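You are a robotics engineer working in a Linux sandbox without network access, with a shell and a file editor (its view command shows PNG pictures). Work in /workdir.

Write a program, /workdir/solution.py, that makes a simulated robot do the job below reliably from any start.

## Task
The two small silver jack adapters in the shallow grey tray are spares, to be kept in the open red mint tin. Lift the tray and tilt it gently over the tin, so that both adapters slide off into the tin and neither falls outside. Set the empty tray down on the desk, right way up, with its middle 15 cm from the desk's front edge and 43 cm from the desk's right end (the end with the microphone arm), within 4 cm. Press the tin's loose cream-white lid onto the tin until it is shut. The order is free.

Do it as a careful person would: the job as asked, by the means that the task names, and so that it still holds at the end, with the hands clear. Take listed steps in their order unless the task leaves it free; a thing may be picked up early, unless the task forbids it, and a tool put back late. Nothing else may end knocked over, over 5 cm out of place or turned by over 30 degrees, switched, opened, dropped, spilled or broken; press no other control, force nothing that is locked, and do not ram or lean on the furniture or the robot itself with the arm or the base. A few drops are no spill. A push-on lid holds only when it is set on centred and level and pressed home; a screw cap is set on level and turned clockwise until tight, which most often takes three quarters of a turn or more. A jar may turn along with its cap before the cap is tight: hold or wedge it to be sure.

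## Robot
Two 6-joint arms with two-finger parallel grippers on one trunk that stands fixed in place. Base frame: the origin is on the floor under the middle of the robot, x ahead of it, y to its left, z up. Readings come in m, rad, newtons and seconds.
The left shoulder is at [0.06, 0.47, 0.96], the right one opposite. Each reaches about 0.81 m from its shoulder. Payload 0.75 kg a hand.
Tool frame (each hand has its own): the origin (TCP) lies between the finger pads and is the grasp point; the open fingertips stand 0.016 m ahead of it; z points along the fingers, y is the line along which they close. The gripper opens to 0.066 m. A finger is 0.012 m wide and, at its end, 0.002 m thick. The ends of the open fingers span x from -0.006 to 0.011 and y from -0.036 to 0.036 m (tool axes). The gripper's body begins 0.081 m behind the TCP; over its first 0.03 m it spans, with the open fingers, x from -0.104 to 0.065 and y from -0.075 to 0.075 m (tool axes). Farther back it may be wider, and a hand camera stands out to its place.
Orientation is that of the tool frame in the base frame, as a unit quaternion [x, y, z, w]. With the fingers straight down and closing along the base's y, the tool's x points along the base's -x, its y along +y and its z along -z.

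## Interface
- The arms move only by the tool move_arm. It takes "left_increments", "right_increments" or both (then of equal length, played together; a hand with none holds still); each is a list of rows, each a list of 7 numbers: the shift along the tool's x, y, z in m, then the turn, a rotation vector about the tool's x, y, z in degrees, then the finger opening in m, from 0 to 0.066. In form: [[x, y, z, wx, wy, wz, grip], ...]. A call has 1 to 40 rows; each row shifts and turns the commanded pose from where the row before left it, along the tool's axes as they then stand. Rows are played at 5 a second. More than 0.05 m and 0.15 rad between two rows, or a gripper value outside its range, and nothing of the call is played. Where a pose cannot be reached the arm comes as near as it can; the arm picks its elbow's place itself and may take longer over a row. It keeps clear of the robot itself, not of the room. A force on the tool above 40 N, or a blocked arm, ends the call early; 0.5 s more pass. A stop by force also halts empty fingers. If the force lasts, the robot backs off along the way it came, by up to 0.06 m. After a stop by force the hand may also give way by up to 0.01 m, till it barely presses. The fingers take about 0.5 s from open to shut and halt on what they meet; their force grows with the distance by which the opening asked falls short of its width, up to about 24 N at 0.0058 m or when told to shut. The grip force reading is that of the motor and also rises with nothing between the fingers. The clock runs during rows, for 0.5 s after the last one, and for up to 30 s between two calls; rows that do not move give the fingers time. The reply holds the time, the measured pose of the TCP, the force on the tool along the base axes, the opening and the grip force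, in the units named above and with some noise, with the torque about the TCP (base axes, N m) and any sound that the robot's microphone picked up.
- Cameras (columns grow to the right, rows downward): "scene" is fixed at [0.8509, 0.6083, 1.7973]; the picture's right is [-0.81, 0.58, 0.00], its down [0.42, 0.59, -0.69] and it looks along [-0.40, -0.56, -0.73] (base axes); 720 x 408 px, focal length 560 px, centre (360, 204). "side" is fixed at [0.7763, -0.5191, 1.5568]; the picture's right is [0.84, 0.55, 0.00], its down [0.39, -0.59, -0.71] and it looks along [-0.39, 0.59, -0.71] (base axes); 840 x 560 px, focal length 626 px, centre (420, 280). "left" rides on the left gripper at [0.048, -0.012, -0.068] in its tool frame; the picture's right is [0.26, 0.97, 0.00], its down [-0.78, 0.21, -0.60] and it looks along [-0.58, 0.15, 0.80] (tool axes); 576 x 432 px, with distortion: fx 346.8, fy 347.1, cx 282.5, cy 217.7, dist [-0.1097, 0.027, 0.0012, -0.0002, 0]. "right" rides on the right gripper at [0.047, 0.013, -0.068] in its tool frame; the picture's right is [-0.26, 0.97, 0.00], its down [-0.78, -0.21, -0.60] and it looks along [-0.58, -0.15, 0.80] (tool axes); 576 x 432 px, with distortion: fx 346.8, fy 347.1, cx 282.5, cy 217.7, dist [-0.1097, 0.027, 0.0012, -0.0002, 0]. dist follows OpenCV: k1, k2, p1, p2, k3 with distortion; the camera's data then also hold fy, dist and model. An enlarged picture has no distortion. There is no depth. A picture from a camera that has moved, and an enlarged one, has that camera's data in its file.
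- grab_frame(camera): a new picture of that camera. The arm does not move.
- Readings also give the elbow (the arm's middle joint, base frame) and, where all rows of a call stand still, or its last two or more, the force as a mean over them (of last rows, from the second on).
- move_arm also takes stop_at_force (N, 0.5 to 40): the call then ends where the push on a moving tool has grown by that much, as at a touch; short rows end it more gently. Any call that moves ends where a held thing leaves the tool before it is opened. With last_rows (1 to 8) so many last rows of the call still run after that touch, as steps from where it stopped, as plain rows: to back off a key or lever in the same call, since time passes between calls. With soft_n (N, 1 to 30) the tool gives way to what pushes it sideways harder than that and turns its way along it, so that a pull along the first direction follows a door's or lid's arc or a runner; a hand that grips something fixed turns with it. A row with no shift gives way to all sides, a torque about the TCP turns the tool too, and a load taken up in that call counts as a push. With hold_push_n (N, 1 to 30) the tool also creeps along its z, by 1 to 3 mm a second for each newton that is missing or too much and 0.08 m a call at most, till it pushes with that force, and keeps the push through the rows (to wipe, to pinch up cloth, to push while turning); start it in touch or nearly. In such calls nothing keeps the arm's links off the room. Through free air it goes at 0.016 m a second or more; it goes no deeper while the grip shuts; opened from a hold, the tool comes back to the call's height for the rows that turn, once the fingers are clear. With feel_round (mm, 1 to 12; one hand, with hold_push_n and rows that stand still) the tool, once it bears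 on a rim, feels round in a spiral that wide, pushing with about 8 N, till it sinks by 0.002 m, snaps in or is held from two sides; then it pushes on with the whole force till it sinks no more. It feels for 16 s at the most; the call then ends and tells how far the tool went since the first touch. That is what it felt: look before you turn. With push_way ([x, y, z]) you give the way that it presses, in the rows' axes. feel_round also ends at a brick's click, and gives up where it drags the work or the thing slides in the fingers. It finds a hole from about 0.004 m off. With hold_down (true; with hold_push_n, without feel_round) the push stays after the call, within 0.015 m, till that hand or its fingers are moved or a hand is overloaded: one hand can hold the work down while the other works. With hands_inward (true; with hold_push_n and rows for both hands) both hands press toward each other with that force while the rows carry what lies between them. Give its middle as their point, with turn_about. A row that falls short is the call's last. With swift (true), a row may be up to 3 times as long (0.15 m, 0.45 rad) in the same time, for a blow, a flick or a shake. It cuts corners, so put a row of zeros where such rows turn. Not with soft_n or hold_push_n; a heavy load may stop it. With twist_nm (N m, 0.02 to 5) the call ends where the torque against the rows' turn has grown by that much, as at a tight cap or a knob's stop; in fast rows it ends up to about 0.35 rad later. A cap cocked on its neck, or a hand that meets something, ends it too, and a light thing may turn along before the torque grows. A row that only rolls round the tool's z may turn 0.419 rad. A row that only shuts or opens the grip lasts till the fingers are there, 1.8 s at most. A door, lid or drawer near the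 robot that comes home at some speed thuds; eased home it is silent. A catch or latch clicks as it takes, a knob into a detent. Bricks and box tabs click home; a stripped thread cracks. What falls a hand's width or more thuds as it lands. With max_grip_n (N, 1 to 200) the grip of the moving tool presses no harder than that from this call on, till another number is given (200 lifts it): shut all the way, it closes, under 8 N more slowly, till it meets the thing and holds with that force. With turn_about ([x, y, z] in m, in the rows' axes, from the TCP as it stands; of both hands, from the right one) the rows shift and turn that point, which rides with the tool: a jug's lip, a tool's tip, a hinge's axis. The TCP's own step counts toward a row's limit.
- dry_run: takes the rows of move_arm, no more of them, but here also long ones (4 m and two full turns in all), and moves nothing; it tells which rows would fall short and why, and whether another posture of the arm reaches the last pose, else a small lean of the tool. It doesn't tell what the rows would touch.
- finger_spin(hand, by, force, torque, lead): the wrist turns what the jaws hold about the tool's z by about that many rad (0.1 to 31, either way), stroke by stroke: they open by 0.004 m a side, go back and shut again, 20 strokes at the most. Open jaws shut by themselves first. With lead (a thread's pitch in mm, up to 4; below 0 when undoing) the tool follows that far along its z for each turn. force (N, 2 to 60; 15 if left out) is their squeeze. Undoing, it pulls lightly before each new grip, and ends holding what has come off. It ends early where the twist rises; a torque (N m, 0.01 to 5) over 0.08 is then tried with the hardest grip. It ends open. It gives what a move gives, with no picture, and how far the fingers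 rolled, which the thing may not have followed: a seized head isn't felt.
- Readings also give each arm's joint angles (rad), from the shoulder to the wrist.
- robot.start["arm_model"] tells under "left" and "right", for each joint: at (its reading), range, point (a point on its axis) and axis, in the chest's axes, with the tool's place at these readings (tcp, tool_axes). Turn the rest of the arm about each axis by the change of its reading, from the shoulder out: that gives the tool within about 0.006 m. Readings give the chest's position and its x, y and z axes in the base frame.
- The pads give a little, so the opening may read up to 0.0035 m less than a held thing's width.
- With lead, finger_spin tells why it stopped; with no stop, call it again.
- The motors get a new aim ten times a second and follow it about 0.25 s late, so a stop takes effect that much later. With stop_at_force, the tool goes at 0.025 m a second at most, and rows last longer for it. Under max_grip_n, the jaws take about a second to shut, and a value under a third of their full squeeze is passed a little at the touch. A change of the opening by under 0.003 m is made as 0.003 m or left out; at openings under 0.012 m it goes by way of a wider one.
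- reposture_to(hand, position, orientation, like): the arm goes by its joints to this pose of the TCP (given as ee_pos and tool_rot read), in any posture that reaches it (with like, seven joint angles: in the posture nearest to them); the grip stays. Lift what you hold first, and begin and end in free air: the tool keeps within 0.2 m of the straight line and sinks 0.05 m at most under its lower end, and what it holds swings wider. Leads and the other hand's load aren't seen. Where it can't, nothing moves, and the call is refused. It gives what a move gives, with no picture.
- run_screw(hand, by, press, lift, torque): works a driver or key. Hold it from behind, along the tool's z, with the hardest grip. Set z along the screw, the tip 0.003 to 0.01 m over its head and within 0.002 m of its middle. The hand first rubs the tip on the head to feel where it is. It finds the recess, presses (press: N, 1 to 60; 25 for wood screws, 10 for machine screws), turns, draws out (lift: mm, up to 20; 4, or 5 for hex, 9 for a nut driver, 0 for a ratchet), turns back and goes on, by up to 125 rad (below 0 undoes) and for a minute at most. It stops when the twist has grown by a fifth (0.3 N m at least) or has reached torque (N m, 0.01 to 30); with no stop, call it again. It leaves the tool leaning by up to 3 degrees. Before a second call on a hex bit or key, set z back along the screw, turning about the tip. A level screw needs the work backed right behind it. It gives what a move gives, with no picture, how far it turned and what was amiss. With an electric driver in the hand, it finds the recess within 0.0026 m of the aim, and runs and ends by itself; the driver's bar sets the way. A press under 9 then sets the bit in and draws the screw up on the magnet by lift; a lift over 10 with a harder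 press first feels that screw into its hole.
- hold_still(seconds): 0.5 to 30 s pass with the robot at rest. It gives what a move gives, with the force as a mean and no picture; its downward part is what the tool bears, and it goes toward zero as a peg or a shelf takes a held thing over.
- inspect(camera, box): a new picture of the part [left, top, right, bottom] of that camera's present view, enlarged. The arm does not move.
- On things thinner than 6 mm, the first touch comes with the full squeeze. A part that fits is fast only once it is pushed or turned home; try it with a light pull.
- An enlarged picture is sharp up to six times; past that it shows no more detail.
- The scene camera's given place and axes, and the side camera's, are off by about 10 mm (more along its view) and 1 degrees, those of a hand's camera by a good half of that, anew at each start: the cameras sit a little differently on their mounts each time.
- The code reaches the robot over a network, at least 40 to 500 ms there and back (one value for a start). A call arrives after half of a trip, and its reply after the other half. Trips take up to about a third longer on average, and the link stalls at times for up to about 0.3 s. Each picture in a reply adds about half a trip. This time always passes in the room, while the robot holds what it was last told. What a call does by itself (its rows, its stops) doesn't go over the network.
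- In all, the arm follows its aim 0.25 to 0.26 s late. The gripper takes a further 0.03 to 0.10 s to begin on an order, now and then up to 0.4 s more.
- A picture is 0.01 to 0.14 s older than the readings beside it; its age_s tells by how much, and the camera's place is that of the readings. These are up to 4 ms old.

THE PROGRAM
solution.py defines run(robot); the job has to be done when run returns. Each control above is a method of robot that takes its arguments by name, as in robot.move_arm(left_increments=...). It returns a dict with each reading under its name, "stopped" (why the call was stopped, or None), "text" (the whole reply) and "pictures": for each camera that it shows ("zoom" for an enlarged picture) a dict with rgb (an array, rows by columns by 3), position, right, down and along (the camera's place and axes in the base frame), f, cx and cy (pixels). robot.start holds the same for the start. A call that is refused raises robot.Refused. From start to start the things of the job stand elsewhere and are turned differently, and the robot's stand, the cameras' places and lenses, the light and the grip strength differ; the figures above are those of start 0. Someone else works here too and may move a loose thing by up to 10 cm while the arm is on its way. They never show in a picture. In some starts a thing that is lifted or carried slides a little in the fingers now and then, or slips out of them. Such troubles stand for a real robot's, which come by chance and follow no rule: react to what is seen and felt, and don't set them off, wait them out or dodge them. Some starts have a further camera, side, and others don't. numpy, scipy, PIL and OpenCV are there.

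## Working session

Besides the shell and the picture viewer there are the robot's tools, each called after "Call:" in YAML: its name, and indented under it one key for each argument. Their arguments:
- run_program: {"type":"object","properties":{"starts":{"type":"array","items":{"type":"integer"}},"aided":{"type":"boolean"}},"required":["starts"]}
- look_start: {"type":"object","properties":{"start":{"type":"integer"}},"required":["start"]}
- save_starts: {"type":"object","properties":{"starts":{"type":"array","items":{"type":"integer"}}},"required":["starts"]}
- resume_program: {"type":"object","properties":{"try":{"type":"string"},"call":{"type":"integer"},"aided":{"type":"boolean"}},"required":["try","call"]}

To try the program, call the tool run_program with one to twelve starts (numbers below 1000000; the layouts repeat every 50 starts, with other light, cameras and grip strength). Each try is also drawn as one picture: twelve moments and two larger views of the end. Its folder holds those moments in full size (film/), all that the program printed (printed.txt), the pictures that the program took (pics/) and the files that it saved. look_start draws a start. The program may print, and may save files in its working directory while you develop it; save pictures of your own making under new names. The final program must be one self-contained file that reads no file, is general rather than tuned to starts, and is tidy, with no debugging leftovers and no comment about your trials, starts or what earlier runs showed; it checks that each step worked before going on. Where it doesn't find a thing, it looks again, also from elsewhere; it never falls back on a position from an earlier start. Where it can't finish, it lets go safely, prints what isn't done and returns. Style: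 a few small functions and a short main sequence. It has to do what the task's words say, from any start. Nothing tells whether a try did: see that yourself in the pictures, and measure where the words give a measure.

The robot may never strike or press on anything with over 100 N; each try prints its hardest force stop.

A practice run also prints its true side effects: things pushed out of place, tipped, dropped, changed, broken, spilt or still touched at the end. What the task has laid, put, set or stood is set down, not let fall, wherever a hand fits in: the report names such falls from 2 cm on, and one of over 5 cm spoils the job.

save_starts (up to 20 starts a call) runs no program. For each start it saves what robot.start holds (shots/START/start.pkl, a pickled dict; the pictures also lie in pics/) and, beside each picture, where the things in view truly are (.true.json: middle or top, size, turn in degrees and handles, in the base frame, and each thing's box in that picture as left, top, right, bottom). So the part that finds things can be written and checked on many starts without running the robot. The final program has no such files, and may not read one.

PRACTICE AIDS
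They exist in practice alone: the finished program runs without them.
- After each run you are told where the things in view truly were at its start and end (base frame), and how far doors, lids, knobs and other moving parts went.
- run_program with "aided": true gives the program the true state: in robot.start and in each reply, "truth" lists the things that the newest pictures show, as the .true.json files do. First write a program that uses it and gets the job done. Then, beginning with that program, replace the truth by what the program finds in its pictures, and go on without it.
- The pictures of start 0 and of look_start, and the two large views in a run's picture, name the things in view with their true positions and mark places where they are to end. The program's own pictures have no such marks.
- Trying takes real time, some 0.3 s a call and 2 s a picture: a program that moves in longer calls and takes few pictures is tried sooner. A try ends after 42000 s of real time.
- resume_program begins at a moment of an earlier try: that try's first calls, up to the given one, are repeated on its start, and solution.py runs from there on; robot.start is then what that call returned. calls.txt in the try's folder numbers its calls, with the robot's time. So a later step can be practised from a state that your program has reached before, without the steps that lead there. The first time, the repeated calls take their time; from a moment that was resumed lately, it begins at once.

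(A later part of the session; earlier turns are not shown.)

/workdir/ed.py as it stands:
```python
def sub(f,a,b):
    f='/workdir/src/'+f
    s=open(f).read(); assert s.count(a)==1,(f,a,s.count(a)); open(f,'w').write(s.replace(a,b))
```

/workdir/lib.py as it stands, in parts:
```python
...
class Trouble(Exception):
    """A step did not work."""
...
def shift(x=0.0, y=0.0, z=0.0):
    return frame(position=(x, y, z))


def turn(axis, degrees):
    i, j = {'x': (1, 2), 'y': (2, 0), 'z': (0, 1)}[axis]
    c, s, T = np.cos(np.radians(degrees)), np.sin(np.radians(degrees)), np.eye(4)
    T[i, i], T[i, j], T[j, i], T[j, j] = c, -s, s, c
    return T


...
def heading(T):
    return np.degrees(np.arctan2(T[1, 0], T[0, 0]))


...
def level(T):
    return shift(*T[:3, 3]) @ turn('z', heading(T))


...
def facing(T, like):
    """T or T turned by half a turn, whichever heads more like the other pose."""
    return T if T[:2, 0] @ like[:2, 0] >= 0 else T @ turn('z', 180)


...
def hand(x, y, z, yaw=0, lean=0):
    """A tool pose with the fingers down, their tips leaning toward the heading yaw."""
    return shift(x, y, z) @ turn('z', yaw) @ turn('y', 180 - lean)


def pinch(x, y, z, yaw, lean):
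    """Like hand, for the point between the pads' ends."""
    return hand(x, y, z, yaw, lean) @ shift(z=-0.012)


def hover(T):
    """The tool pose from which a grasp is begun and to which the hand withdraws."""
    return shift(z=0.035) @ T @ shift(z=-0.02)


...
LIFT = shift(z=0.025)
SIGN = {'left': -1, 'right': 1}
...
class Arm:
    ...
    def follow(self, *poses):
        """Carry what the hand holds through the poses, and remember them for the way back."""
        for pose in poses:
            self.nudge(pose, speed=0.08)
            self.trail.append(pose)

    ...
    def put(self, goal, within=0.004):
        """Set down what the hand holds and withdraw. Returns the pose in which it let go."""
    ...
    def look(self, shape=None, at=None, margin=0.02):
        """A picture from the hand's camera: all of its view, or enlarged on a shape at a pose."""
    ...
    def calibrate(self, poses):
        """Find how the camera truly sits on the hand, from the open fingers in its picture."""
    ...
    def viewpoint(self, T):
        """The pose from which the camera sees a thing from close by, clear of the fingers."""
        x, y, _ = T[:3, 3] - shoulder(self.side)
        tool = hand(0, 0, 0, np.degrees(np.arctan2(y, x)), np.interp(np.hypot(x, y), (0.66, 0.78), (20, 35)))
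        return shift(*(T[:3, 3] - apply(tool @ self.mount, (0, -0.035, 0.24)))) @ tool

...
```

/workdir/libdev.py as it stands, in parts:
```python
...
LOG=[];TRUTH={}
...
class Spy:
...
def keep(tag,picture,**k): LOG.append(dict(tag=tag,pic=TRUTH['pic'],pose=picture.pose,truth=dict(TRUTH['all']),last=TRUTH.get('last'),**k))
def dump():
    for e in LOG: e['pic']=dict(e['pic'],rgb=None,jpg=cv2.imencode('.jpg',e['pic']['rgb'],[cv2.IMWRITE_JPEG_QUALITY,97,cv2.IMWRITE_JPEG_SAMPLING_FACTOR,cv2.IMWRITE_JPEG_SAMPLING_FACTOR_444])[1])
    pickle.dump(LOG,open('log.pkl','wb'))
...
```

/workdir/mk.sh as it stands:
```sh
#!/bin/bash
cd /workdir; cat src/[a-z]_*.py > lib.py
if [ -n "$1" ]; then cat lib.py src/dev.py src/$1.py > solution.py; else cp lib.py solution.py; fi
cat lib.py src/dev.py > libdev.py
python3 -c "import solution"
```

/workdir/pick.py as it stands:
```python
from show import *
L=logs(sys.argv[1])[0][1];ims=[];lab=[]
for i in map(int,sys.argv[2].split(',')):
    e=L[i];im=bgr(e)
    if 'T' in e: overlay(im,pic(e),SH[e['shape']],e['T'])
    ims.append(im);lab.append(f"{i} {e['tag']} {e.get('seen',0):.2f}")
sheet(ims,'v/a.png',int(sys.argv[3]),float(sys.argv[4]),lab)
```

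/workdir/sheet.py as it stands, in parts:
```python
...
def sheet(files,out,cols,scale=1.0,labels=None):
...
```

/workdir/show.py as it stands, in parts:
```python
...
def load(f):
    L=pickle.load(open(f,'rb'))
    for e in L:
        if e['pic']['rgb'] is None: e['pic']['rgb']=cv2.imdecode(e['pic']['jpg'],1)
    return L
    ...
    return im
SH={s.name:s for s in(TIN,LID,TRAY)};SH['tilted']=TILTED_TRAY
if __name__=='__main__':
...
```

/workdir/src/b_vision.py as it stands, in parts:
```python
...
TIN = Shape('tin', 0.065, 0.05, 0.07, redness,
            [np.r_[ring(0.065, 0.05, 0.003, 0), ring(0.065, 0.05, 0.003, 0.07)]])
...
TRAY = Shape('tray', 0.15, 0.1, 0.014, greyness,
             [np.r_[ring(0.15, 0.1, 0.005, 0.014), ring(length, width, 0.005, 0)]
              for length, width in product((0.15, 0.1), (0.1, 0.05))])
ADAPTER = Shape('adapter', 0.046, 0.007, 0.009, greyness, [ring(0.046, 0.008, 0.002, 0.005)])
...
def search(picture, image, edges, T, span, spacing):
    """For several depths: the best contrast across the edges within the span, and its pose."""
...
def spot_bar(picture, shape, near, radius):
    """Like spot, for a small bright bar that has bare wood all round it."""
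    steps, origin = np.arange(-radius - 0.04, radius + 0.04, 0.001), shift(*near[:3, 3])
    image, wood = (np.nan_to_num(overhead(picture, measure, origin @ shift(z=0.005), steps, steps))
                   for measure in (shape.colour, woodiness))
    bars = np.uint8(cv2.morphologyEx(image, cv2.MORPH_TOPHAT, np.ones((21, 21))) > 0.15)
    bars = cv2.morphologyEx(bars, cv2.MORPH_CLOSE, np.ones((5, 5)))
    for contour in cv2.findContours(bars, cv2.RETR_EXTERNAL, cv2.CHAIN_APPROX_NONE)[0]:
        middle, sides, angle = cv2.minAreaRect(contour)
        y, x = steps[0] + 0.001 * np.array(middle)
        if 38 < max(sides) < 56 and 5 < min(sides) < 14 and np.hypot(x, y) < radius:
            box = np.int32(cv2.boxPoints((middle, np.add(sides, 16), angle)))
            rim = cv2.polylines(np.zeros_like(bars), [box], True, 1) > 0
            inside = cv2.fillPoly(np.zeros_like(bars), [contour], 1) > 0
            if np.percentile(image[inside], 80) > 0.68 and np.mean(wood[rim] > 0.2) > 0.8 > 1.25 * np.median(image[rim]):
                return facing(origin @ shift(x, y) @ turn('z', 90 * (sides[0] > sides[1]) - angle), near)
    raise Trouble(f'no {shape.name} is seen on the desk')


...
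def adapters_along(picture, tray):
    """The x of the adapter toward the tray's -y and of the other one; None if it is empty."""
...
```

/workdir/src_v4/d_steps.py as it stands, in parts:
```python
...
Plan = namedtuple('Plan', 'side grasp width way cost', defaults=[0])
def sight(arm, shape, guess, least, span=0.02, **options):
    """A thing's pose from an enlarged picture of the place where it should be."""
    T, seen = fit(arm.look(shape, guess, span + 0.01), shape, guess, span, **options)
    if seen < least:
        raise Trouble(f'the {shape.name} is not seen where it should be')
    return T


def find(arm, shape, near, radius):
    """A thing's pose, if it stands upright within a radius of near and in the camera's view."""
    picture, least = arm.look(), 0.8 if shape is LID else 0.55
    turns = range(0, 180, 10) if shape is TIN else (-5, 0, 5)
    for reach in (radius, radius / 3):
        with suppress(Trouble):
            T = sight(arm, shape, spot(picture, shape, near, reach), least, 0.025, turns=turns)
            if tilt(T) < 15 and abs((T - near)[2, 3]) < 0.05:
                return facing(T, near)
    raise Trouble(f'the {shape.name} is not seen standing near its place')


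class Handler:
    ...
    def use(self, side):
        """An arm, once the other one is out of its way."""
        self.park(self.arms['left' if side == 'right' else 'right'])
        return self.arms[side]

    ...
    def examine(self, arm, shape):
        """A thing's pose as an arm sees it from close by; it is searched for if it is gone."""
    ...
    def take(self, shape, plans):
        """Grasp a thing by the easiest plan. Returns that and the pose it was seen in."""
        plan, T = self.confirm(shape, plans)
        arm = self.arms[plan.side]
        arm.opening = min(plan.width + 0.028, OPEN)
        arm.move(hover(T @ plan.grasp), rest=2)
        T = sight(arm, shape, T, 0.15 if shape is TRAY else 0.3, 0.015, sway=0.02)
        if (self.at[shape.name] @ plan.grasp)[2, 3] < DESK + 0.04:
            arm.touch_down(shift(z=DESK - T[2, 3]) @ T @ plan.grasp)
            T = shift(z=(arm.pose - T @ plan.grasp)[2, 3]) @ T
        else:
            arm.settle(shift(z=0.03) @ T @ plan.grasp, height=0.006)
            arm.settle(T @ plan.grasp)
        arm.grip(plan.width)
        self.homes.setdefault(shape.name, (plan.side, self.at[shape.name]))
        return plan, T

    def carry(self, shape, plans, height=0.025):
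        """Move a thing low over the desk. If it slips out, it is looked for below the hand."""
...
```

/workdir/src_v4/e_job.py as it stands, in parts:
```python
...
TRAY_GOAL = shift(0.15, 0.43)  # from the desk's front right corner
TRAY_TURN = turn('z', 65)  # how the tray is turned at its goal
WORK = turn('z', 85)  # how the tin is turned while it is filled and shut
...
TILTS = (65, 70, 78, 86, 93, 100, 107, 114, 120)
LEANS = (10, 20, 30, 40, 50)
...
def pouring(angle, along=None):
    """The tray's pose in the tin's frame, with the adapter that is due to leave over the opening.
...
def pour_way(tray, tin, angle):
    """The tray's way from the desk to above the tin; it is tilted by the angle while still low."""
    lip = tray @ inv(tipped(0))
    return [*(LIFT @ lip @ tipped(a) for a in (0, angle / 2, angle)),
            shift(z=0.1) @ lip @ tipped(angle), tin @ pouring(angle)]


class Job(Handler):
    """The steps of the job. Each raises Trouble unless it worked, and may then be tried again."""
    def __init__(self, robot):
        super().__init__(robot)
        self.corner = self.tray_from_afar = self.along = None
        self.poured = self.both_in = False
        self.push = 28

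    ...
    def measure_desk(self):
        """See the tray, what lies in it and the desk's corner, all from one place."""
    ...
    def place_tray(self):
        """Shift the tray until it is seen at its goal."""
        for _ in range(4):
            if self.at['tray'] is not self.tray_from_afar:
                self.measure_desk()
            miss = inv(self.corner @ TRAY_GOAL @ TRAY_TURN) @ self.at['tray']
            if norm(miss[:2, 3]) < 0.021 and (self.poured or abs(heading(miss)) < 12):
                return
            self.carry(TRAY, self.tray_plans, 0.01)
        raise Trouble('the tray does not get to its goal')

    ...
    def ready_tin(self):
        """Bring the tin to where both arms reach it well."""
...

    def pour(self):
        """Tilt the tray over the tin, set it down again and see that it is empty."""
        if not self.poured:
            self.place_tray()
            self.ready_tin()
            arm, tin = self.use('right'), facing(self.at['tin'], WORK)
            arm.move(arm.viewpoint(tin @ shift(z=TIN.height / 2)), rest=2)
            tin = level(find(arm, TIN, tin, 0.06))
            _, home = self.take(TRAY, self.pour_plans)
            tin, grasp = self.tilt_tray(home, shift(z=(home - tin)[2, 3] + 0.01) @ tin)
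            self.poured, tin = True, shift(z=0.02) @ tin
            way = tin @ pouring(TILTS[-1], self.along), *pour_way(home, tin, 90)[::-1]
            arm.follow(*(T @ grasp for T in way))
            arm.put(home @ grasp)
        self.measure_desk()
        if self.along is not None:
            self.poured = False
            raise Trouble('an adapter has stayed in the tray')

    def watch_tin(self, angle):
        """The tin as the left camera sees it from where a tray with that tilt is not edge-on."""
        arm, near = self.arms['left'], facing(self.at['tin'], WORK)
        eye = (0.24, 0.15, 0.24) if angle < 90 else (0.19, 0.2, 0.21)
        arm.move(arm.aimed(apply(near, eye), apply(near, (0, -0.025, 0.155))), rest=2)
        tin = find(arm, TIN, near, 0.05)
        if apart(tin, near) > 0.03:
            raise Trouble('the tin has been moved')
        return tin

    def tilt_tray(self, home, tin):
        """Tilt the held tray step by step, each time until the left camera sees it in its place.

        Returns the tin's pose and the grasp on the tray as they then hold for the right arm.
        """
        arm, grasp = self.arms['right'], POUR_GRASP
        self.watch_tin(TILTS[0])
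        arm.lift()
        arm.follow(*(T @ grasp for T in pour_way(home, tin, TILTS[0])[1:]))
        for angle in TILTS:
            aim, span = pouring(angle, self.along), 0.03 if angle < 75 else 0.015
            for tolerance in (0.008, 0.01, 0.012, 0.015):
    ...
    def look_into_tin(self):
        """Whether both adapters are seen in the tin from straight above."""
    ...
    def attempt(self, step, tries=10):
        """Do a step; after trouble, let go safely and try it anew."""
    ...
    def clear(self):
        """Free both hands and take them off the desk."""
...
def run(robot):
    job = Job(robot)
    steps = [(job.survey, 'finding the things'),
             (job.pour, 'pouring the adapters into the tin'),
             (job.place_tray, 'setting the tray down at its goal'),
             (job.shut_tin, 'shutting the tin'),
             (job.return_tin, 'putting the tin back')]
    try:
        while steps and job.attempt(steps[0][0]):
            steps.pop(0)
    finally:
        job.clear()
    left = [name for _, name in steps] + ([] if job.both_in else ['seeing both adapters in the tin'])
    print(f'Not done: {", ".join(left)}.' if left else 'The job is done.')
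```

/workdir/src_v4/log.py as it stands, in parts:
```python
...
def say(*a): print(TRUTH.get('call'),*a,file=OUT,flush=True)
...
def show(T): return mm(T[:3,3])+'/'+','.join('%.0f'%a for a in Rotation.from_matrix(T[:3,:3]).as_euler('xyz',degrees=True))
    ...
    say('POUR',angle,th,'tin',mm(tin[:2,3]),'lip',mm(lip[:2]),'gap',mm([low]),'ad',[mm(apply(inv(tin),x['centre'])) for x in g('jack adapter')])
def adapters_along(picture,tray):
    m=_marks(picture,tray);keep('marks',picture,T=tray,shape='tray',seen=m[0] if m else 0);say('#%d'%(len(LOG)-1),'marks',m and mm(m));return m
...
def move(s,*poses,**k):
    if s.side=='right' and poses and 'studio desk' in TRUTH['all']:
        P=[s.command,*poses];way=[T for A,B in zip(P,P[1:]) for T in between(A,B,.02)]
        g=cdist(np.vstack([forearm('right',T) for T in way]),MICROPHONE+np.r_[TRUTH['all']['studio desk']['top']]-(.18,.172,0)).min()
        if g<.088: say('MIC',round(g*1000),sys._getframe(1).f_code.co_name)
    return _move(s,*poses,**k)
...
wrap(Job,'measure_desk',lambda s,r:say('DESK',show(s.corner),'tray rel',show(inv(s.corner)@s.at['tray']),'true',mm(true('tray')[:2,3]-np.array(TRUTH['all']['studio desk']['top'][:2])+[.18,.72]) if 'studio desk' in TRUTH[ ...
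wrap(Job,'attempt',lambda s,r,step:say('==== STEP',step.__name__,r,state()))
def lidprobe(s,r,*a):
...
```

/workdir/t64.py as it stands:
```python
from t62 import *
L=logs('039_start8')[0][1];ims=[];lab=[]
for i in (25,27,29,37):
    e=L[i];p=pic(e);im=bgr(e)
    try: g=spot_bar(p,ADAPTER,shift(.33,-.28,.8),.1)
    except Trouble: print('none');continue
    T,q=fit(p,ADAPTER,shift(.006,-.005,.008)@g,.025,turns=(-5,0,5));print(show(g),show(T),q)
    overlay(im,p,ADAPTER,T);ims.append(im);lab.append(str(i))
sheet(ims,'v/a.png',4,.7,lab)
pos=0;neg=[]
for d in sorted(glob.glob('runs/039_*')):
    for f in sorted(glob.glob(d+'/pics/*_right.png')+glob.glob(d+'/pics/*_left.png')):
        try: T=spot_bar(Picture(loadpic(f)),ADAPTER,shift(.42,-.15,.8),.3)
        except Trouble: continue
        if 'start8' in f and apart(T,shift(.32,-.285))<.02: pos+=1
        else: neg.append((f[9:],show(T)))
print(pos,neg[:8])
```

View /workdir/v/a.png

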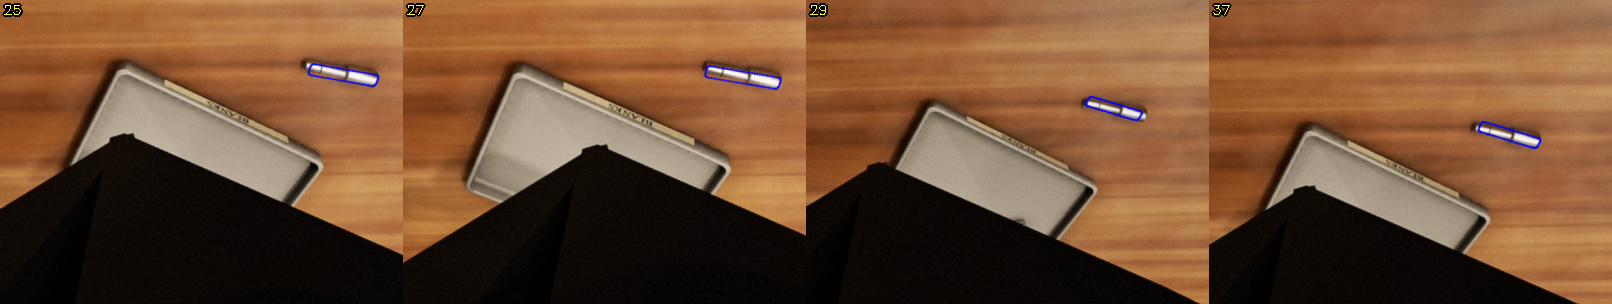

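```bash
cd /workdir; cat > /tmp/e2.py <<'E'
from ed import sub
sub('b_vision.py',"""            if np.percentile(image[inside], 80) > 0.68 and np.mean(wood[rim] > 0.2) > 0.8 > 1.25 * np.median(image[rim]):
                return facing(origin @ shift(x, y) @ turn('z', 90 * (sides[0] > sides[1]) - angle), near)
""","""            bare = (wood[rim] > 0.2) & (image[rim] < 0.64)
            if np.percentile(image[inside], 80) > 0.68 and bare.mean() > 0.75:
                angle = 90 * (sides[0] > sides[1]) - angle
                return facing(origin @ shift(x, y) @ turn('z', angle), near)
""")
sub('d_steps.py',"""    turns = range(0, 180, 10) if shape is TIN else (-5, 0, 5)
""","""    if shape is ADAPTER:
        return spot_bar(picture, shape, near, radius)
    turns = range(0, 180, 10) if shape is TIN else (-5, 0, 5)
""")
sub('d_steps.py',"""        T = sight(arm, shape, T, 0.15 if shape is TRAY else 0.3, 0.015, sway=0.02)
""","""        if shape is ADAPTER:
            T = find(arm, shape, T, 0.03)
        else:
            T = sight(arm, shape, T, 0.15 if shape is TRAY else 0.3, 0.015, sway=0.02)
""")
sub('e_job.py',"self.poured = self.both_in = False","self.tilted = self.both_in = False")
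sub('e_job.py',"""            if self.at['tray'] is not self.tray_from_afar:
                self.measure_desk()
            miss = inv(self.corner @ TRAY_GOAL @ TRAY_TURN) @ self.at['tray']
            if norm(miss[:2, 3]) < 0.021 and (self.poured or abs(heading(miss)) < 12):
                return
""","""            with suppress(Trouble):  # far from its goal, the tray may be out of that view
                if self.at['tray'] is not self.tray_from_afar:
                    self.measure_desk()
                miss = inv(self.corner @ TRAY_GOAL @ TRAY_TURN) @ self.at['tray']
                if norm(miss[:2, 3]) < 0.021 and (self.emptied or abs(heading(miss)) < 12):
                    return
""")
old=open('src/e_job.py').read()
a=old.index('    def pour(self):');b=old.index('    def watch_tin')
sub('e_job.py',old[a:b],'''    def pour(self):
        """Tilt the tray over the tin and set it down again."""
        self.ready_tin()
        arm, tin = self.use('right'), facing(self.at['tin'], WORK)
        arm.move(arm.viewpoint(tin @ shift(z=TIN.height / 2)), rest=2)
        tin = level(find(arm, TIN, tin, 0.06))
        _, home = self.take(TRAY, self.pour_plans)
        self.tilted = True
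        tin, grasp = self.tilt_tray(home, shift(z=(home - tin)[2, 3] + 0.01) @ tin)
        tin = shift(z=0.02) @ tin
        way = tin @ pouring(TILTS[-1], self.along), *pour_way(home, tin, 90)[::-1]
        arm.follow(*(T @ grasp for T in way))
        arm.put(home @ grasp)

    def adapter_plans(self, place):
        for lean, flip, goal in product(LEANS[:3], (0, 180), (place, place @ turn('z', 180))):
            grasp = turn('z', flip) @ pinch(0, 0, 0.011, 0, lean)
            yield Plan('right', grasp, ADAPTER.width, [LIFT @ goal, goal], lean)

    def gather(self):
        """Lay adapters that have fallen on the desk back into the tray, side by side."""
        arm = self.use('right')
        for _ in range(2):
            try:
                self.search(arm, ADAPTER, 0.25, self.at['tray'], self.at['tin'])
            except Trouble:
                return
            T = self.examine(arm, TRAY)
            x = np.mean(adapters_along(arm.look(TRAY, T, 0.005), T) or 0)
            place = self.at['tray'] @ shift(np.clip(x, -0.04, 0.04))
            self.carry(ADAPTER, partial(self.adapter_plans, place))

    @property
    def emptied(self):
        return self.tilted and self.along is None

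    def fill_tin(self):
        """Pour until both adapters are seen in the tin, or none is left on the tray or the desk."""
        if self.tilted:
            self.gather()
        self.place_tray()
        if not self.emptied:
            self.pour()
            self.measure_desk()
            self.both_in = self.emptied and self.look_into_tin()
            if not self.both_in:
                raise Trouble('the adapters are not both seen in the tin')

''')
sub('e_job.py',"(job.pour, 'pouring","(job.fill_tin, 'pouring")
E
PYTHONPATH=. python3 /tmp/e2.py
cat > src/exp13.py <<'E'
def run(robot):
    robot=Spy(robot);robot.start=dict(robot.hold_still(seconds=.5),pictures={s:robot.grab_frame(camera=s)["pictures"][s] for s in SIGN});robot.grab_frame(camera='scene');job=Job(robot)
    try:
        job.clear()
        for side, spots in (('right', (0.19, 0.23, 0.15)), ('left', (0.29, 0.25, 0.33))):
            job.arms[side].calibrate(hand(x, -0.21 * SIGN[side], 1.08, -20, 5) for x in spots)
        job.corner=shift(.25,-.679,.8);job.tray_from_afar=shift(.386,-.248,.8)@turn('z',66)
        job.at={'tray':shift(.389,-.251,.8)@turn('z',66),'tin':shift(.435,-.002,.8)@turn('z',-95),'lid':shift(.402,.145,.8)@turn('z',-89)}
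        job.front=shift(.243,-.13,.8);job.tilted=True;job.along=[.016,-.004]
        job.homes['tin']=('left',shift(.536,.095,.8)@turn('z',-3))
        for s in (job.fill_tin,job.place_tray,job.shut_tin,job.return_tin):
            if not job.attempt(s,4): break
        job.clear();print('both in',job.both_in)
    finally: dump()
E
cat src/log.py src/exp13.py > src/tmp13.py; ./mk.sh tmp13; python3 t64.py | tail -1
```

```text
27 []
```

Call:
resume_program:
  try: "039_start8"
  call: 121
  aided: true

```text
start 8: the program crashed; ended at 329 s after 62 calls; force stops 0; side effects: blank tray was dropped, not set down; picture: runs/040_start8/film.png
truly, at the start (base frame, m): badge blank tray middle [0.4, -0.13, 0.807], turned -90.0 degrees; mint tin middle [0.53, 0.101, 0.835], turned 176.0 degrees; jack adapter middle [0.4, -0.146, 0.809], turned -90.0 degrees; jack adapter middle [0.409, -0.121, 0.809], turned -90.0 degrees; studio desk top [0.42, 0.04, 0.8], turned -90.0 degrees; microphone boom middle [0.422, -0.286, 1.223], turned to 45.0 degrees (shut -5.0, open 45.0); mint tin lid middle [0.4, 0.15, 0.806], turned -90.0 degrees; gate pedal footswitch middle [0.566, -0.142, 0.847], slid to -0.0 (shut 0.0, open 0.004); headphones middle [0.421, 0.395, 0.842], turned -70.0 degrees; chorus pedal footswitch middle [0.596, -0.067, 0.847], slid to -0.0 (shut 0.0, open 0.004); preamp power switch middle [0.632, -0.239, 0.911], turned to 38.0 degrees (shut 0.0, open 38.0); gate pedal middle [0.6, -0.145, 0.82], turned -95.0 degrees
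truly, at the end (base frame, m): badge blank tray middle [0.397, -0.38, 0.807], turned -119.0 degrees; mint tin middle [0.431, 0.006, 0.835], turned 84.0 degrees; jack adapter middle [0.43, -0.368, 0.808], turned -84.0 degrees; jack adapter middle [0.329, -0.288, 0.804], turned -103.0 degrees; studio desk top [0.42, 0.04, 0.8], turned -90.0 degrees; headphones middle [0.421, 0.395, 0.842], turned -70.0 degrees; microphone arm middle [0.295, -0.579, 0.965], turned to -20.0 degrees (shut -20.0, open 80.0); mint tin lid middle [0.4, 0.15, 0.806], turned -90.0 degrees; microphone boom middle [0.422, -0.286, 1.223], turned to 45.0 degrees (shut -5.0, open 45.0); headphone lead middle [0.395, 0.573, 0.808]; right arrow key middle [0.267, -0.041, 0.678], slid to -0.0 (shut 0.0, open 0.002); down arrow key middle [0.267, -0.022, 0.678], slid to -0.0 (shut 0.0, open 0.002); gate pedal footswitch middle [0.566, -0.142, 0.847], slid to -0.0 (shut 0.0, open 0.004); computer keyboard middle [0.309, 0.12, 0.667], turned -90.0 degrees; left arrow key middle [0.267, -0.002, 0.678], slid to -0.0 (shut 0.0, open 0.002); preamp phantom switch middle [0.632, -0.285, 0.902], turned to -0.0 degrees (shut 0.0, open 38.0)
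truly, parts that move: microphone boom turns from -5 (shut) to 45 (open) degrees: 45 at the start, 45 to 45 on the way, 45 at the end; gate pedal footswitch slides from 0 (shut) to 4 (open) mm: -0 at the start, -0 to -0 on the way, -0 at the end; chorus pedal footswitch slides from 0 (shut) to 4 (open) mm: -0 at the start, -0 to -0 on the way, -0 at the end; preamp power switch turns from 0 (shut) to 38 (open) degrees: 38 at the start, 38 to 38 on the way, 38 at the end; microphone arm turns from -20 (shut) to 80 (open) degrees: -20 at the start, -20 to -20 on the way, -20 at the end; monitor controller mono switch turns from 0 (shut) to 38 (open) degrees: -0 at the start, -0 to -0 on the way, -0 at the end; preamp phantom switch turns from 0 (shut) to 38 (open) degrees: -0 at the start, -0 to -0 on the way, -0 at the end; gate pedal depth knob turns from 0 (shut) to 270 (open) degrees: 108 at the start, 108 to 108 on the way, 108 at the end
Trouble: no adapter is seen on the desk.
Trouble: no adapter is seen on the desk.
Trouble: no adapter is seen on the desk.
Trouble: no adapter is seen on the desk.
Traceback (most recent call last):
  File "solution.py", line 1288, in run
    if not job.attempt(s,4): break
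           ~~~~~~~~~~~^^^^^
  File "solution.py", line 1243, in g
    if after: after(s,r,*a,**k)
              ~~~~~^^^^^^^^^^^^
TypeError: <lambda>() takes 3 positional arguments but 4 were given
```

```bash
cd /workdir; cat runs/040_start8/trace.txt | cut -c1-150 | head -12; awk 'NR<=16' runs/040_start8/moves.txt | cut -c1-110; cat > t65.py <<'E'
from t62 import *
fs=sorted(glob.glob(sys.argv[1]+'/pics/*_right.png'))[int(sys.argv[2]):int(sys.argv[3])]
sheet([cv2.imread(f) for f in fs],'v/a.png',3,.8,[os.path.basename(f) for f in fs])
E
python3 t65.py runs/040_start8 2 8
```

```text
8 #0 cal 0.98
10 #1 cal 0.97
16 #2 examine tray 0.59 418,-373,786/-3,2,61 G 14,4,-14 E 21,8,-14/-0
19 #3 examine tray 0.79 400,-377,797/-0,-0,63 G -3,-4,-3 E 3,3,-3/2
20 #4 marks 17,34
24 take TROUBLE no adapter is seen on the desk
31 #5 examine tray 0.78 400,-377,797/-0,-0,63 G -3,-6,-3 E 3,3,-3/2
32 #6 marks 18,34
36 take TROUBLE no adapter is seen on the desk
43 #7 examine tray 0.78 400,-377,797/-0,-0,63 G -3,-3,-3 E 3,3,-3/2
44 #8 marks 20,34
48 take TROUBLE no adapter is seen on the desk
5 l park<clear<run pose 242.4,297.1,1019.7 cmd-pose -2,3,0 F [10, -9, 4] q [44, -27, 0, 124, -1, 72, 4] lag [0
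6 r park<clear<run pose 218.3,-282.0,963.7 cmd-pose 2,2,6 F [-1, 1, -11] q [53, -28, 0, 136, -4, 58, 14] lag [
7 r calibrate<run<<module> pose 189.6,-212.3,1080.3 cmd-pose 0,2,-0 F [-3, -12, -11] q [67, -14, 0, 101, -5, 9
9 l calibrate<run<<module> pose 288.9,210.4,1080.3 cmd-pose 1,-0,-0 F [-8, 10, -10] q [50, -6, 0, 93, -3, 88, 
11 l park<use<gather pose 242.8,298.0,1019.4 cmd-pose -3,2,1 F [7, -9, 6] q [44, -27, 0, 124, -1, 73, 4] lag [
12 r search<gather<fill_tin pose 159.5,-251.7,1097.2 cmd-pose -2,-4,2 F [4, 12, 7] q [67, -22, 0, 105, -1, 97,
14 r examine<gather<fill_tin pose 275.0,-309.2,937.6 cmd-pose -1,1,-5 F [1, 2, 8] q [38, -25, 0, 141, -3, 43, 
17 r examine<gather<fill_tin pose 292.8,-390.0,932.5 cmd-pose -2,-1,0 F [11, 7, 0] q [20, -28, 0, 144, -2, 44,
21 r examine<confirm<take pose 217.8,-340.7,931.4 cmd-pose -2,-0,-1 F [10, 10, 0] q [42, -39, 0, 151, -3, 48, 
23 r take<g<carry pose 324.9,-289.2,877.7 cmd-pose 3,1,-0 F [-13, -6, -3] q [30, 0, 0, 128, 10, 45, -50] lag [
25 r park<clear<attempt pose 216.9,-346.7,946.1 cmd-pose -3,-0,-0 F [10, 5, 3] q [40, -42, 0, 149, -2, 52, 7] 
26 r park<clear<attempt pose 219.6,-282.8,968.9 cmd-pose 0,3,1 F [-5, -9, -7] q [52, -29, 0, 136, -4, 58, 14] 
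27 r search<gather<fill_tin pose 158.9,-382.1,1096.0 cmd-pose 0,1,4 F [-1, 3, -10] q [44, -43, 0, 118, -2, 104
29 r examine<gather<fill_tin pose 274.7,-395.7,937.0 cmd-pose -2,0,-4 F [-1, 3, 8] q [21, -34, 0, 147, -2, 47,
33 r examine<confirm<take pose 216.8,-341.6,930.8 cmd-pose -3,-1,-1 F [10, 10, 0] q [42, -39, 0, 151, -3, 48, 
35 r take<g<carry pose 327.9,-288.4,877.7 cmd-pose 0,0,-0 F [-13, -6, -1] q [30, 0, 0, 128, 10, 45, -51] lag [
```

View /workdir/v/a.png

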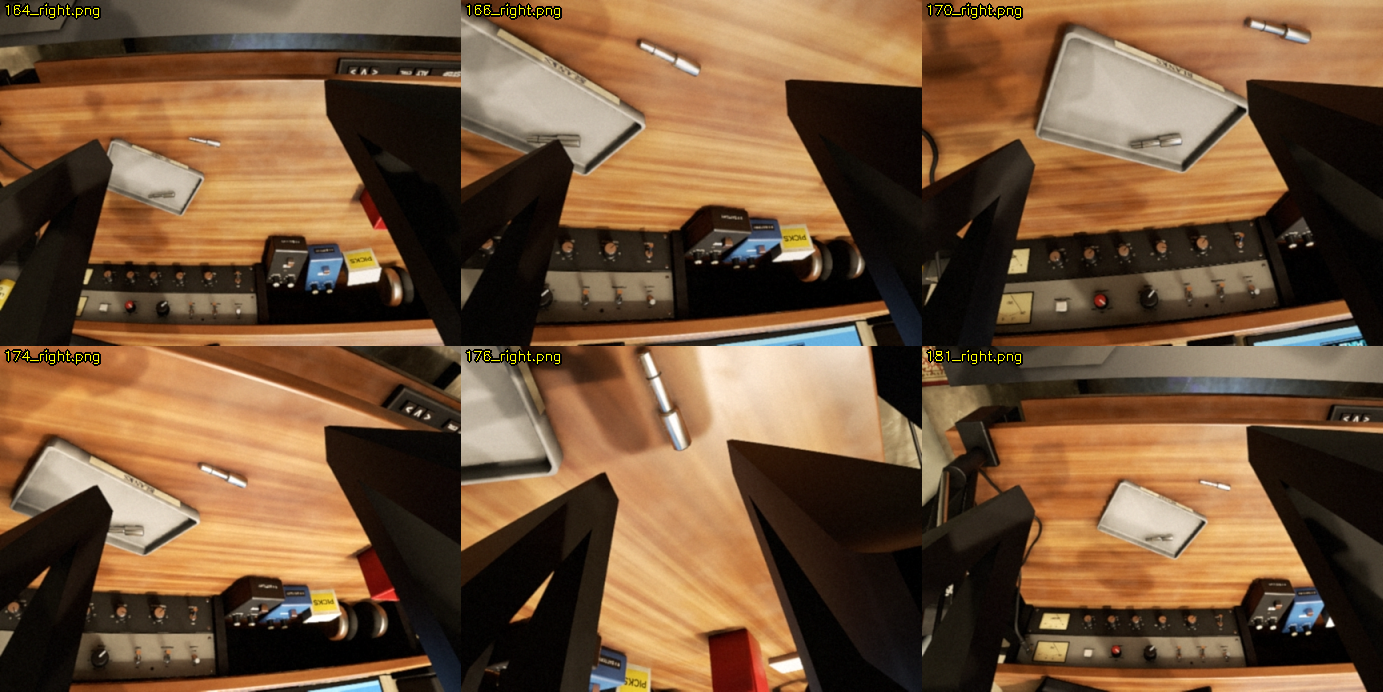

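```bash
cd /workdir; cat > /tmp/e3.py <<'E'
from ed import sub
sub('d_steps.py',"""        arm.move(hover(T @ plan.grasp), rest=2)
        if shape is ADAPTER:
            T = find(arm, shape, T, 0.03)
        else:
""","""        if shape is ADAPTER:
            arm.move(hover(T @ plan.grasp) @ shift(0.03), rest=2)
            with suppress(Trouble):
                T = find(arm, shape, T, 0.03)
        else:
            arm.move(hover(T @ plan.grasp), rest=2)
""")
sub('log.py',"lambda s,r,step:","lambda s,r,step,*a:")
sub('log.py',"def adapters_along(picture,tray):","""_bar=spot_bar
def spot_bar(picture,shape,near,radius):
    try: T=_bar(picture,shape,near,radius)
    except Trouble: keep('bar',picture);say('#%d'%(len(LOG)-1),'bar none');raise
    keep('bar',picture,T=T,shape='adapter');say('#%d'%(len(LOG)-1),'bar',show(T));return T
def adapters_along(picture,tray):""")
E
PYTHONPATH=. python3 /tmp/e3.py; sed -i 's/for s in(TIN,LID,TRAY)}/for s in(TIN,LID,TRAY,ADAPTER)}/' show.py; cat src/log.py src/exp13.py > src/tmp13.py; ./mk.sh tmp13
```

```text
(no output)
```

Call:
resume_program:
  try: "039_start8"
  call: 121
  aided: true

```text
start 8: the program ran to its end; ended at 680 s after 215 calls; force stops 0; side effects: blank tray was dropped, not set down; picture: runs/041_start8/film.png
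truly, at the start (base frame, m): badge blank tray middle [0.4, -0.13, 0.807], turned -90.0 degrees; mint tin middle [0.53, 0.101, 0.835], turned 176.0 degrees; jack adapter middle [0.4, -0.146, 0.809], turned -90.0 degrees; jack adapter middle [0.409, -0.121, 0.809], turned -90.0 degrees; studio desk top [0.42, 0.04, 0.8], turned -90.0 degrees; microphone boom middle [0.422, -0.286, 1.223], turned to 45.0 degrees (shut -5.0, open 45.0); mint tin lid middle [0.4, 0.15, 0.806], turned -90.0 degrees; gate pedal footswitch middle [0.566, -0.142, 0.847], slid to -0.0 (shut 0.0, open 0.004); headphones middle [0.421, 0.395, 0.842], turned -70.0 degrees; chorus pedal footswitch middle [0.596, -0.067, 0.847], slid to -0.0 (shut 0.0, open 0.004); preamp power switch middle [0.632, -0.239, 0.911], turned to 38.0 degrees (shut 0.0, open 38.0); gate pedal middle [0.6, -0.145, 0.82], turned -95.0 degrees
truly, at the end (base frame, m): badge blank tray middle [0.394, -0.382, 0.807], turned -119.0 degrees; mint tin middle [0.431, 0.006, 0.835], turned 84.0 degrees; jack adapter middle [0.432, -0.372, 0.808], turned -92.0 degrees; jack adapter middle [0.408, -0.357, 0.808], turned -119.0 degrees; studio desk top [0.42, 0.04, 0.8], turned -90.0 degrees; headphones middle [0.421, 0.395, 0.842], turned -70.0 degrees; microphone arm middle [0.295, -0.579, 0.965], turned to -20.0 degrees (shut -20.0, open 80.0); mint tin lid middle [0.4, 0.15, 0.806], turned -90.0 degrees; microphone boom middle [0.422, -0.286, 1.223], turned to 45.0 degrees (shut -5.0, open 45.0); headphone lead middle [0.395, 0.573, 0.808]; vocal microphone lead middle [0.448, -0.608, 0.824]; computer keyboard middle [0.309, 0.12, 0.667], turned -90.0 degrees; right arrow key middle [0.267, -0.041, 0.678], slid to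 -0.0 (shut 0.0, open 0.002); gate pedal footswitch middle [0.566, -0.142, 0.847], slid to -0.0 (shut 0.0, open 0.004); preamp pad switch middle [0.632, -0.329, 0.902], turned to -0.0 degrees (shut 0.0, open 38.0); preamp phantom switch middle [0.632, -0.285, 0.902], turned to -0.0 degrees (shut 0.0, open 38.0)
truly, parts that move: microphone boom turns from -5 (shut) to 45 (open) degrees: 45 at the start, 45 to 45 on the way, 45 at the end; gate pedal footswitch slides from 0 (shut) to 4 (open) mm: -0 at the start, -0 to -0 on the way, -0 at the end; chorus pedal footswitch slides from 0 (shut) to 4 (open) mm: -0 at the start, -0 to -0 on the way, -0 at the end; preamp power switch turns from 0 (shut) to 38 (open) degrees: 38 at the start, 38 to 38 on the way, 38 at the end; microphone arm turns from -20 (shut) to 80 (open) degrees: -20 at the start, -20 to -20 on the way, -20 at the end; preamp phantom switch turns from 0 (shut) to 38 (open) degrees: -0 at the start, -0 to -0 on the way, -0 at the end; preamp pad switch turns from 0 (shut) to 38 (open) degrees: -0 at the start, -0 to -0 on the way, -0 at the end; preamp gain knob turns from 0 (shut) to 270 (open) degrees: 0 at the start, 0 to 0 on the way, 0 at the end
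Trouble: the right hand has missed its grasp.
Trouble: the right hand has missed its grasp.
Trouble: the right hand has missed its grasp.
Trouble: the right hand has missed its grasp.
both in False
```

```bash
cd /workdir; cat runs/041_start8/trace.txt | cut -c1-150 | head -42; python3 pick.py 041_start8 $(grep -E "take tray" runs/041_start8/trace.txt | head -3 | sed 's/.*#\([0-9]*\) .*/\1/' | paste -sd,) 3 0.8
```

```text
8 #0 cal 0.98
10 #1 cal 0.97
13 #2 bar 330,-281,800/0,0,79
16 #3 examine tray 0.59 418,-373,785/-4,2,61 G 17,4,-15 E 21,8,-15/-0
19 #4 examine tray 0.80 400,-377,797/0,-0,63 G -3,-4,-3 E 3,3,-3/2
20 #5 marks 17,35
22 #6 bar 330,-283,800/0,0,74
24 #7 bar none
33 touch right 0,-0,-5 2
34 grip right 0.0082
34 took adapter right lean 10 to 412,-354,800/0,0,63
44 touch right 1,2,4 3
49 #8 bar none
51 #9 bar none
53 #10 bar none
55 #11 bar none
57 #12 bar none
59 #13 bar none
62 #14 measure_desk tray 0.47 390,-380,808/-5,3,61 G -4,-6,8 E -4,3,8/-0
63 #15 measure_desk tray 0.47 392,-379,805/-4,2,61 G -3,-5,5 E -2,3,5/0
66 #16 measure_desk tray 0.51 413,-380,771/-5,2,61 G 18,-6,-29 E 18,2,-29/0
67 #17 measure_desk tray 0.51 414,-380,769/-4,1,61 G 19,-6,-31 E 19,2,-31/0
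70 #18 measure_desk tray 0.50 398,-374,789/-2,2,61 G 4,-0,-11 E 4,8,-11/0
71 #19 measure_desk tray 0.50 397,-376,793/-2,3,61 G 2,-2,-7 E 3,7,-7/-0
71 measure_desk TROUBLE the tray and the edges of the desk are not seen together
74 #20 examine tray 0.61 396,-379,796/-0,0,63 G -7,-2,-4 E 2,3,-4/2
76 #21 take tray 0.25 397,-384,797/0,0,62 G 1,-5,1 E 3,-2,-3/1
85 touch right -23,-19,17 -6
86 grip TROUBLE the right hand has missed its grasp
86 take TROUBLE the right hand has missed its grasp
91 #22 bar none
93 #23 bar none
95 #24 bar none
97 #25 bar none
99 #26 bar none
101 #27 bar none
104 #28 measure_desk tray 0.46 390,-380,808/-5,3,61 G 18,-16,8 E -4,2,8/-0
105 #29 measure_desk tray 0.47 392,-379,804/-4,2,61 G 20,-16,4 E -2,3,4/0
108 #30 measure_desk tray 0.49 412,-380,771/-4,2,61 G 16,-7,-29 E 18,2,-29/0
109 #31 measure_desk tray 0.48 413,-380,771/-4,2,61 G 22,-7,-29 E 18,3,-29/0
112 #32 measure_desk tray 0.49 397,-375,792/-2,3,61 G 13,-5,-8 E 3,7,-8/-0
113 #33 measure_desk tray 0.49 397,-375,791/-2,3,61 G 10,-2,-9 E 3,8,-9/0
```

View /workdir/v/a.png

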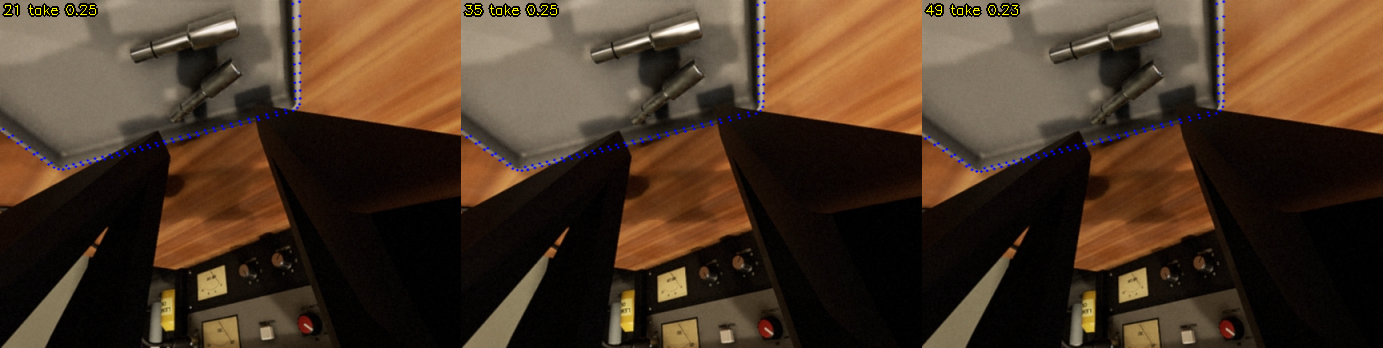

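```bash
cd /workdir; awk '$1>=72 && $1<=88' runs/041_start8/moves.txt | cut -c1-190; python3 - <<'E'
import pickle,numpy as np
d=pickle.load(open('shots/8/start.pkl','rb'))
m=d['arm_model']['right']
print([np.degrees(j['range']).round().tolist() for j in (m['joints'] if isinstance(m,dict) else m)])
E
```

```text
72 r examine<confirm<take pose 271.1,-437.1,932.8 cmd-pose 2,42,0 F [0, -1, 9] q [5, -37, 0, 149, 5, 47, -13] lag [16.0, 3.1, -1.8, -8.3, -1.3, 20.2] w 0.0659
75 r take<g<carry pose 413.9,-352.9,874.6 cmd-pose 6,44,2 F [-13, -7, 0] q [27, 7, 0, 122, -23, 42, 71] lag [6.4, 4.1, -6.1, -1.2, 4.0, 5.7] w 0.03
77 r nudge<settle<touch_down pose 431.3,-304.0,841.9 cmd-pose 6,46,2 F [-11, -7, 3] q [32, 16, 0, 118, -27, 36, 79] lag [5.6, 4.0, -6.8, -0.6, 4.0, 4.6] w 0.03
78 r nudge<settle<touch_down pose 447.4,-349.7,843.1 cmd-pose 4,42,3 F [-14, -6, 0] q [25, 16, 0, 116, -27, 40, 74] lag [5.6, 3.1, -5.5, -0.3, 4.1, 4.5] w 0.03
79 r nudge<settle<touch_down pose 404.0,-336.1,843.7 cmd-pose 1,43,10 F [14, 6, -8] q [30, 12, 0, 122, -27, 40, 78] lag [6.2, 1.9, -5.1, -0.0, 4.1, 4.7] w 0.03
80 r nudge<settle<touch_down pose 420.9,-317.2,850.4 cmd-pose 5,46,3 F [-11, -8, 1] q [32, 13, 0, 118, -27, 40, 79] lag [5.7, 3.9, -6.8, 0.4, 4.1, 4.1] w 0.03
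81 r nudge<settle<touch_down pose 444.5,-349.6,842.3 cmd-pose 6,42,4 F [-13, -6, 1] q [26, 16, 0, 116, -27, 40, 74] lag [5.4, 3.1, -5.9, 0.2, 4.2, 3.8] w 0.03
82 r nudge<settle<touch_down pose 404.1,-337.6,842.7 cmd-pose 1,43,11 F [13, 6, -8] q [30, 12, 0, 122, -27, 40, 77] lag [6.2, 1.7, -5.1, 0.1, 4.2, 4.7] w 0.03
83 r nudge<sink<touch_down pose 428.8,-304.4,847.1 cmd-pose 5,46,3 F [-11, -7, 3] q [32, 14, 0, 119, -27, 35, 79] lag [5.6, 3.8, -6.8, -0.1, 4.1, 4.0] w 0.03
84 r nudge<sink<touch_down pose 444.9,-349.8,842.3 cmd-pose 6,41,4 F [-12, -6, 1] q [26, 16, 0, 116, -27, 40, 74] lag [5.5, 3.3, -6.2, -0.2, 4.7, 4.0] w 0.03
85 r touch_down<g<take pose 404.6,-336.0,843.6 cmd-pose 0,42,10 F [13, 6, -6] q [30, 12, 0, 122, -27, 41, 78] lag [6.0, 1.7, -4.9, 0.2, 4.0, 4.5] w 0.03
86 r set_fingers<grip<g pose 402.9,-335.8,843.8 cmd-pose 2,42,9 F [12, 7, -6] q [31, 12, 0, 122, -27, 41, 77] lag [5.9, 1.9, -5.1, 0.1, 3.9, 4.5] w 0.0
87 r set_fingers<let_go<clear pose 402.6,-335.8,843.8 cmd-pose 2,42,9 F [0, 0, 0] q [31, 12, 0, 122, -27, 41, 77] lag [5.9, 1.9, -5.1, -0.2, 3.9, 4.6] w 0.025
88 r nudge<let_go<clear pose 392.9,-334.8,919.7 cmd-pose 5,45,14 F [-2, -2, -11] q [31, 0, 0, 121, -22, 50, 67] lag [6.2, 3.0, -6.4, -0.7, 3.7, 5.1] w 0.025Traceback (most recent call last):
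  File "<stdin>", line 4, in <module>
KeyError: 'joints'
```

```bash
cd /workdir; awk '$1>=46 && $1<=72' runs/041_start8/moves.txt | cut -c1-180; python3 - <<'E'
import pickle,numpy as np
d=pickle.load(open('shots/8/start.pkl','rb'))
m=d['arm_model']['right']
print({k:(np.degrees(v['range']).round().tolist() if isinstance(v,dict) and 'range' in v else '') for k,v in m.items()})
print(d.keys())
E
echo; for f in runs/03[6-9]*/moves.txt; do awk -v f=$f '{split($7,a,","); if (sqrt(a[1]^2+a[2]^2)>22) n++} END{if(n) print f,n}' $f; done
```

```text
46 r nudge<settle<put pose 409.9,-355.6,851.2 cmd-pose 6,0,12 F [-4, -2, -10] q [14, 11, 0, 120, 11, 43, -56] lag [-0.1, -1.4, -0.7, -0.4, 0.3, 0.3] w 0.0331
47 r put<carry<gather pose 405.0,-357.6,864.8 cmd-pose 6,-0,11 F [-2, 0, -10] q [14, 9, 0, 119, 11, 47, -57] lag [-0.0, -1.4, -0.5, -0.5, -0.1, 0.5] w 0.0331
48 r search<gather<fill_tin pose 158.4,-382.7,1095.8 cmd-pose 0,1,4 F [3, -1, -9] q [44, -43, 0, 118, -1, 104, 28] lag [0.1, 0.1, -0.9, -0.0, 0.3, 0.1] w 0.0331
50 r search<gather<fill_tin pose 161.3,-7.8,1101.2 cmd-pose 0,1,1 F [-4, -27, -16] q [80, 26, 0, 45, -6, 108, 63] lag [-0.2, 0.2, -0.5, 0.4, 0.0, 0.0] w 0.0331
52 r search<gather<fill_tin pose 161.8,-468.5,1101.0 cmd-pose -2,0,0 F [7, 3, 9] q [-3, -50, 0, 120, 2, 107, -37] lag [1.4, -0.2, 0.0, -0.6, 0.5, 1.3] w 0.0331
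54 r search<gather<fill_tin pose 161.2,-95.4,1101.1 cmd-pose 1,2,2 F [-2, -16, -11] q [78, 4, 0, 78, -6, 95, 45] lag [-0.2, 0.5, -1.0, 0.1, 0.5, -0.2] w 0.0331
56 r search<gather<fill_tin pose 155.4,-311.1,1100.5 cmd-pose 2,-2,0 F [3, 10, 7] q [63, -33, 0, 112, -3, 100, 63] lag [-1.3, -0.0, -0.1, 0.6, 0.1, -0.7] w 0.0331
58 r search<gather<fill_tin pose 159.1,20.0,1099.9 cmd-pose 1,43,3 F [-2, -17, -8] q [81, 42, 0, 17, -7, 121, 77] lag [0.5, 3.8, -4.0, 0.4, 0.0, 0.3] w 0.0331
60 r measure_desk<g<place_tray pose 144.7,-426.3,1191.2 cmd-pose -1,43,3 F [2, 5, 3] q [36, -45, 0, 100, -5, 119, 19] lag [20.7, 5.2, -2.6, -2.8, -0.6, 19.3] w 0.0
64 r measure_desk<g<place_tray pose 114.4,-378.6,1192.5 cmd-pose 2,45,5 F [1, -6, -14] q [81, -43, 0, 99, -13, 121, 59] lag [2.0, 8.0, -4.7, 0.2, -2.1, 2.4] w 0.0
68 r measure_desk<g<place_tray pose 157.4,-467.7,1190.3 cmd-pose 5,44,2 F [-5, 2, -4] q [0, -45, 0, 99, 1, 119, -14] lag [28.7, 3.1, -1.7, -3.5, -0.3, 26.5] w 0.0
72 r examine<confirm<take pose 271.1,-437.1,932.8 cmd-pose 2,42,0 F [0, -1, 9] q [5, -37, 0, 149, 5, 47, -13] lag [16.0, 3.1, -1.8, -8.3, -1.3, 20.2] w 0.0659
{'at': '', 'range': '', 'point': '', 'axis': '', 'slides': '', 'tcp': '', 'tool_axes': ''}
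dict_keys(['stopped', 'text', 'time_s', 'left_ee_pos', 'left_tool_rot', 'left_contact_force', 'left_moment', 'left_width', 'left_gripper_force', 'left_joint angles', 'left_elbow', 'right_ee_pos', 'right_tool_rot', 'right_contact_force', 'right_moment', 'right_width', 'right_gripper_force', 'right_joint angles', 'right_elbow', 'chest position', 'chest axes', 'pictures', 'arm_model'])

runs/036_start25/moves.txt 1
runs/038_start25/moves.txt 57
runs/038_start38/moves.txt 2
runs/039_start1/moves.txt 2
```

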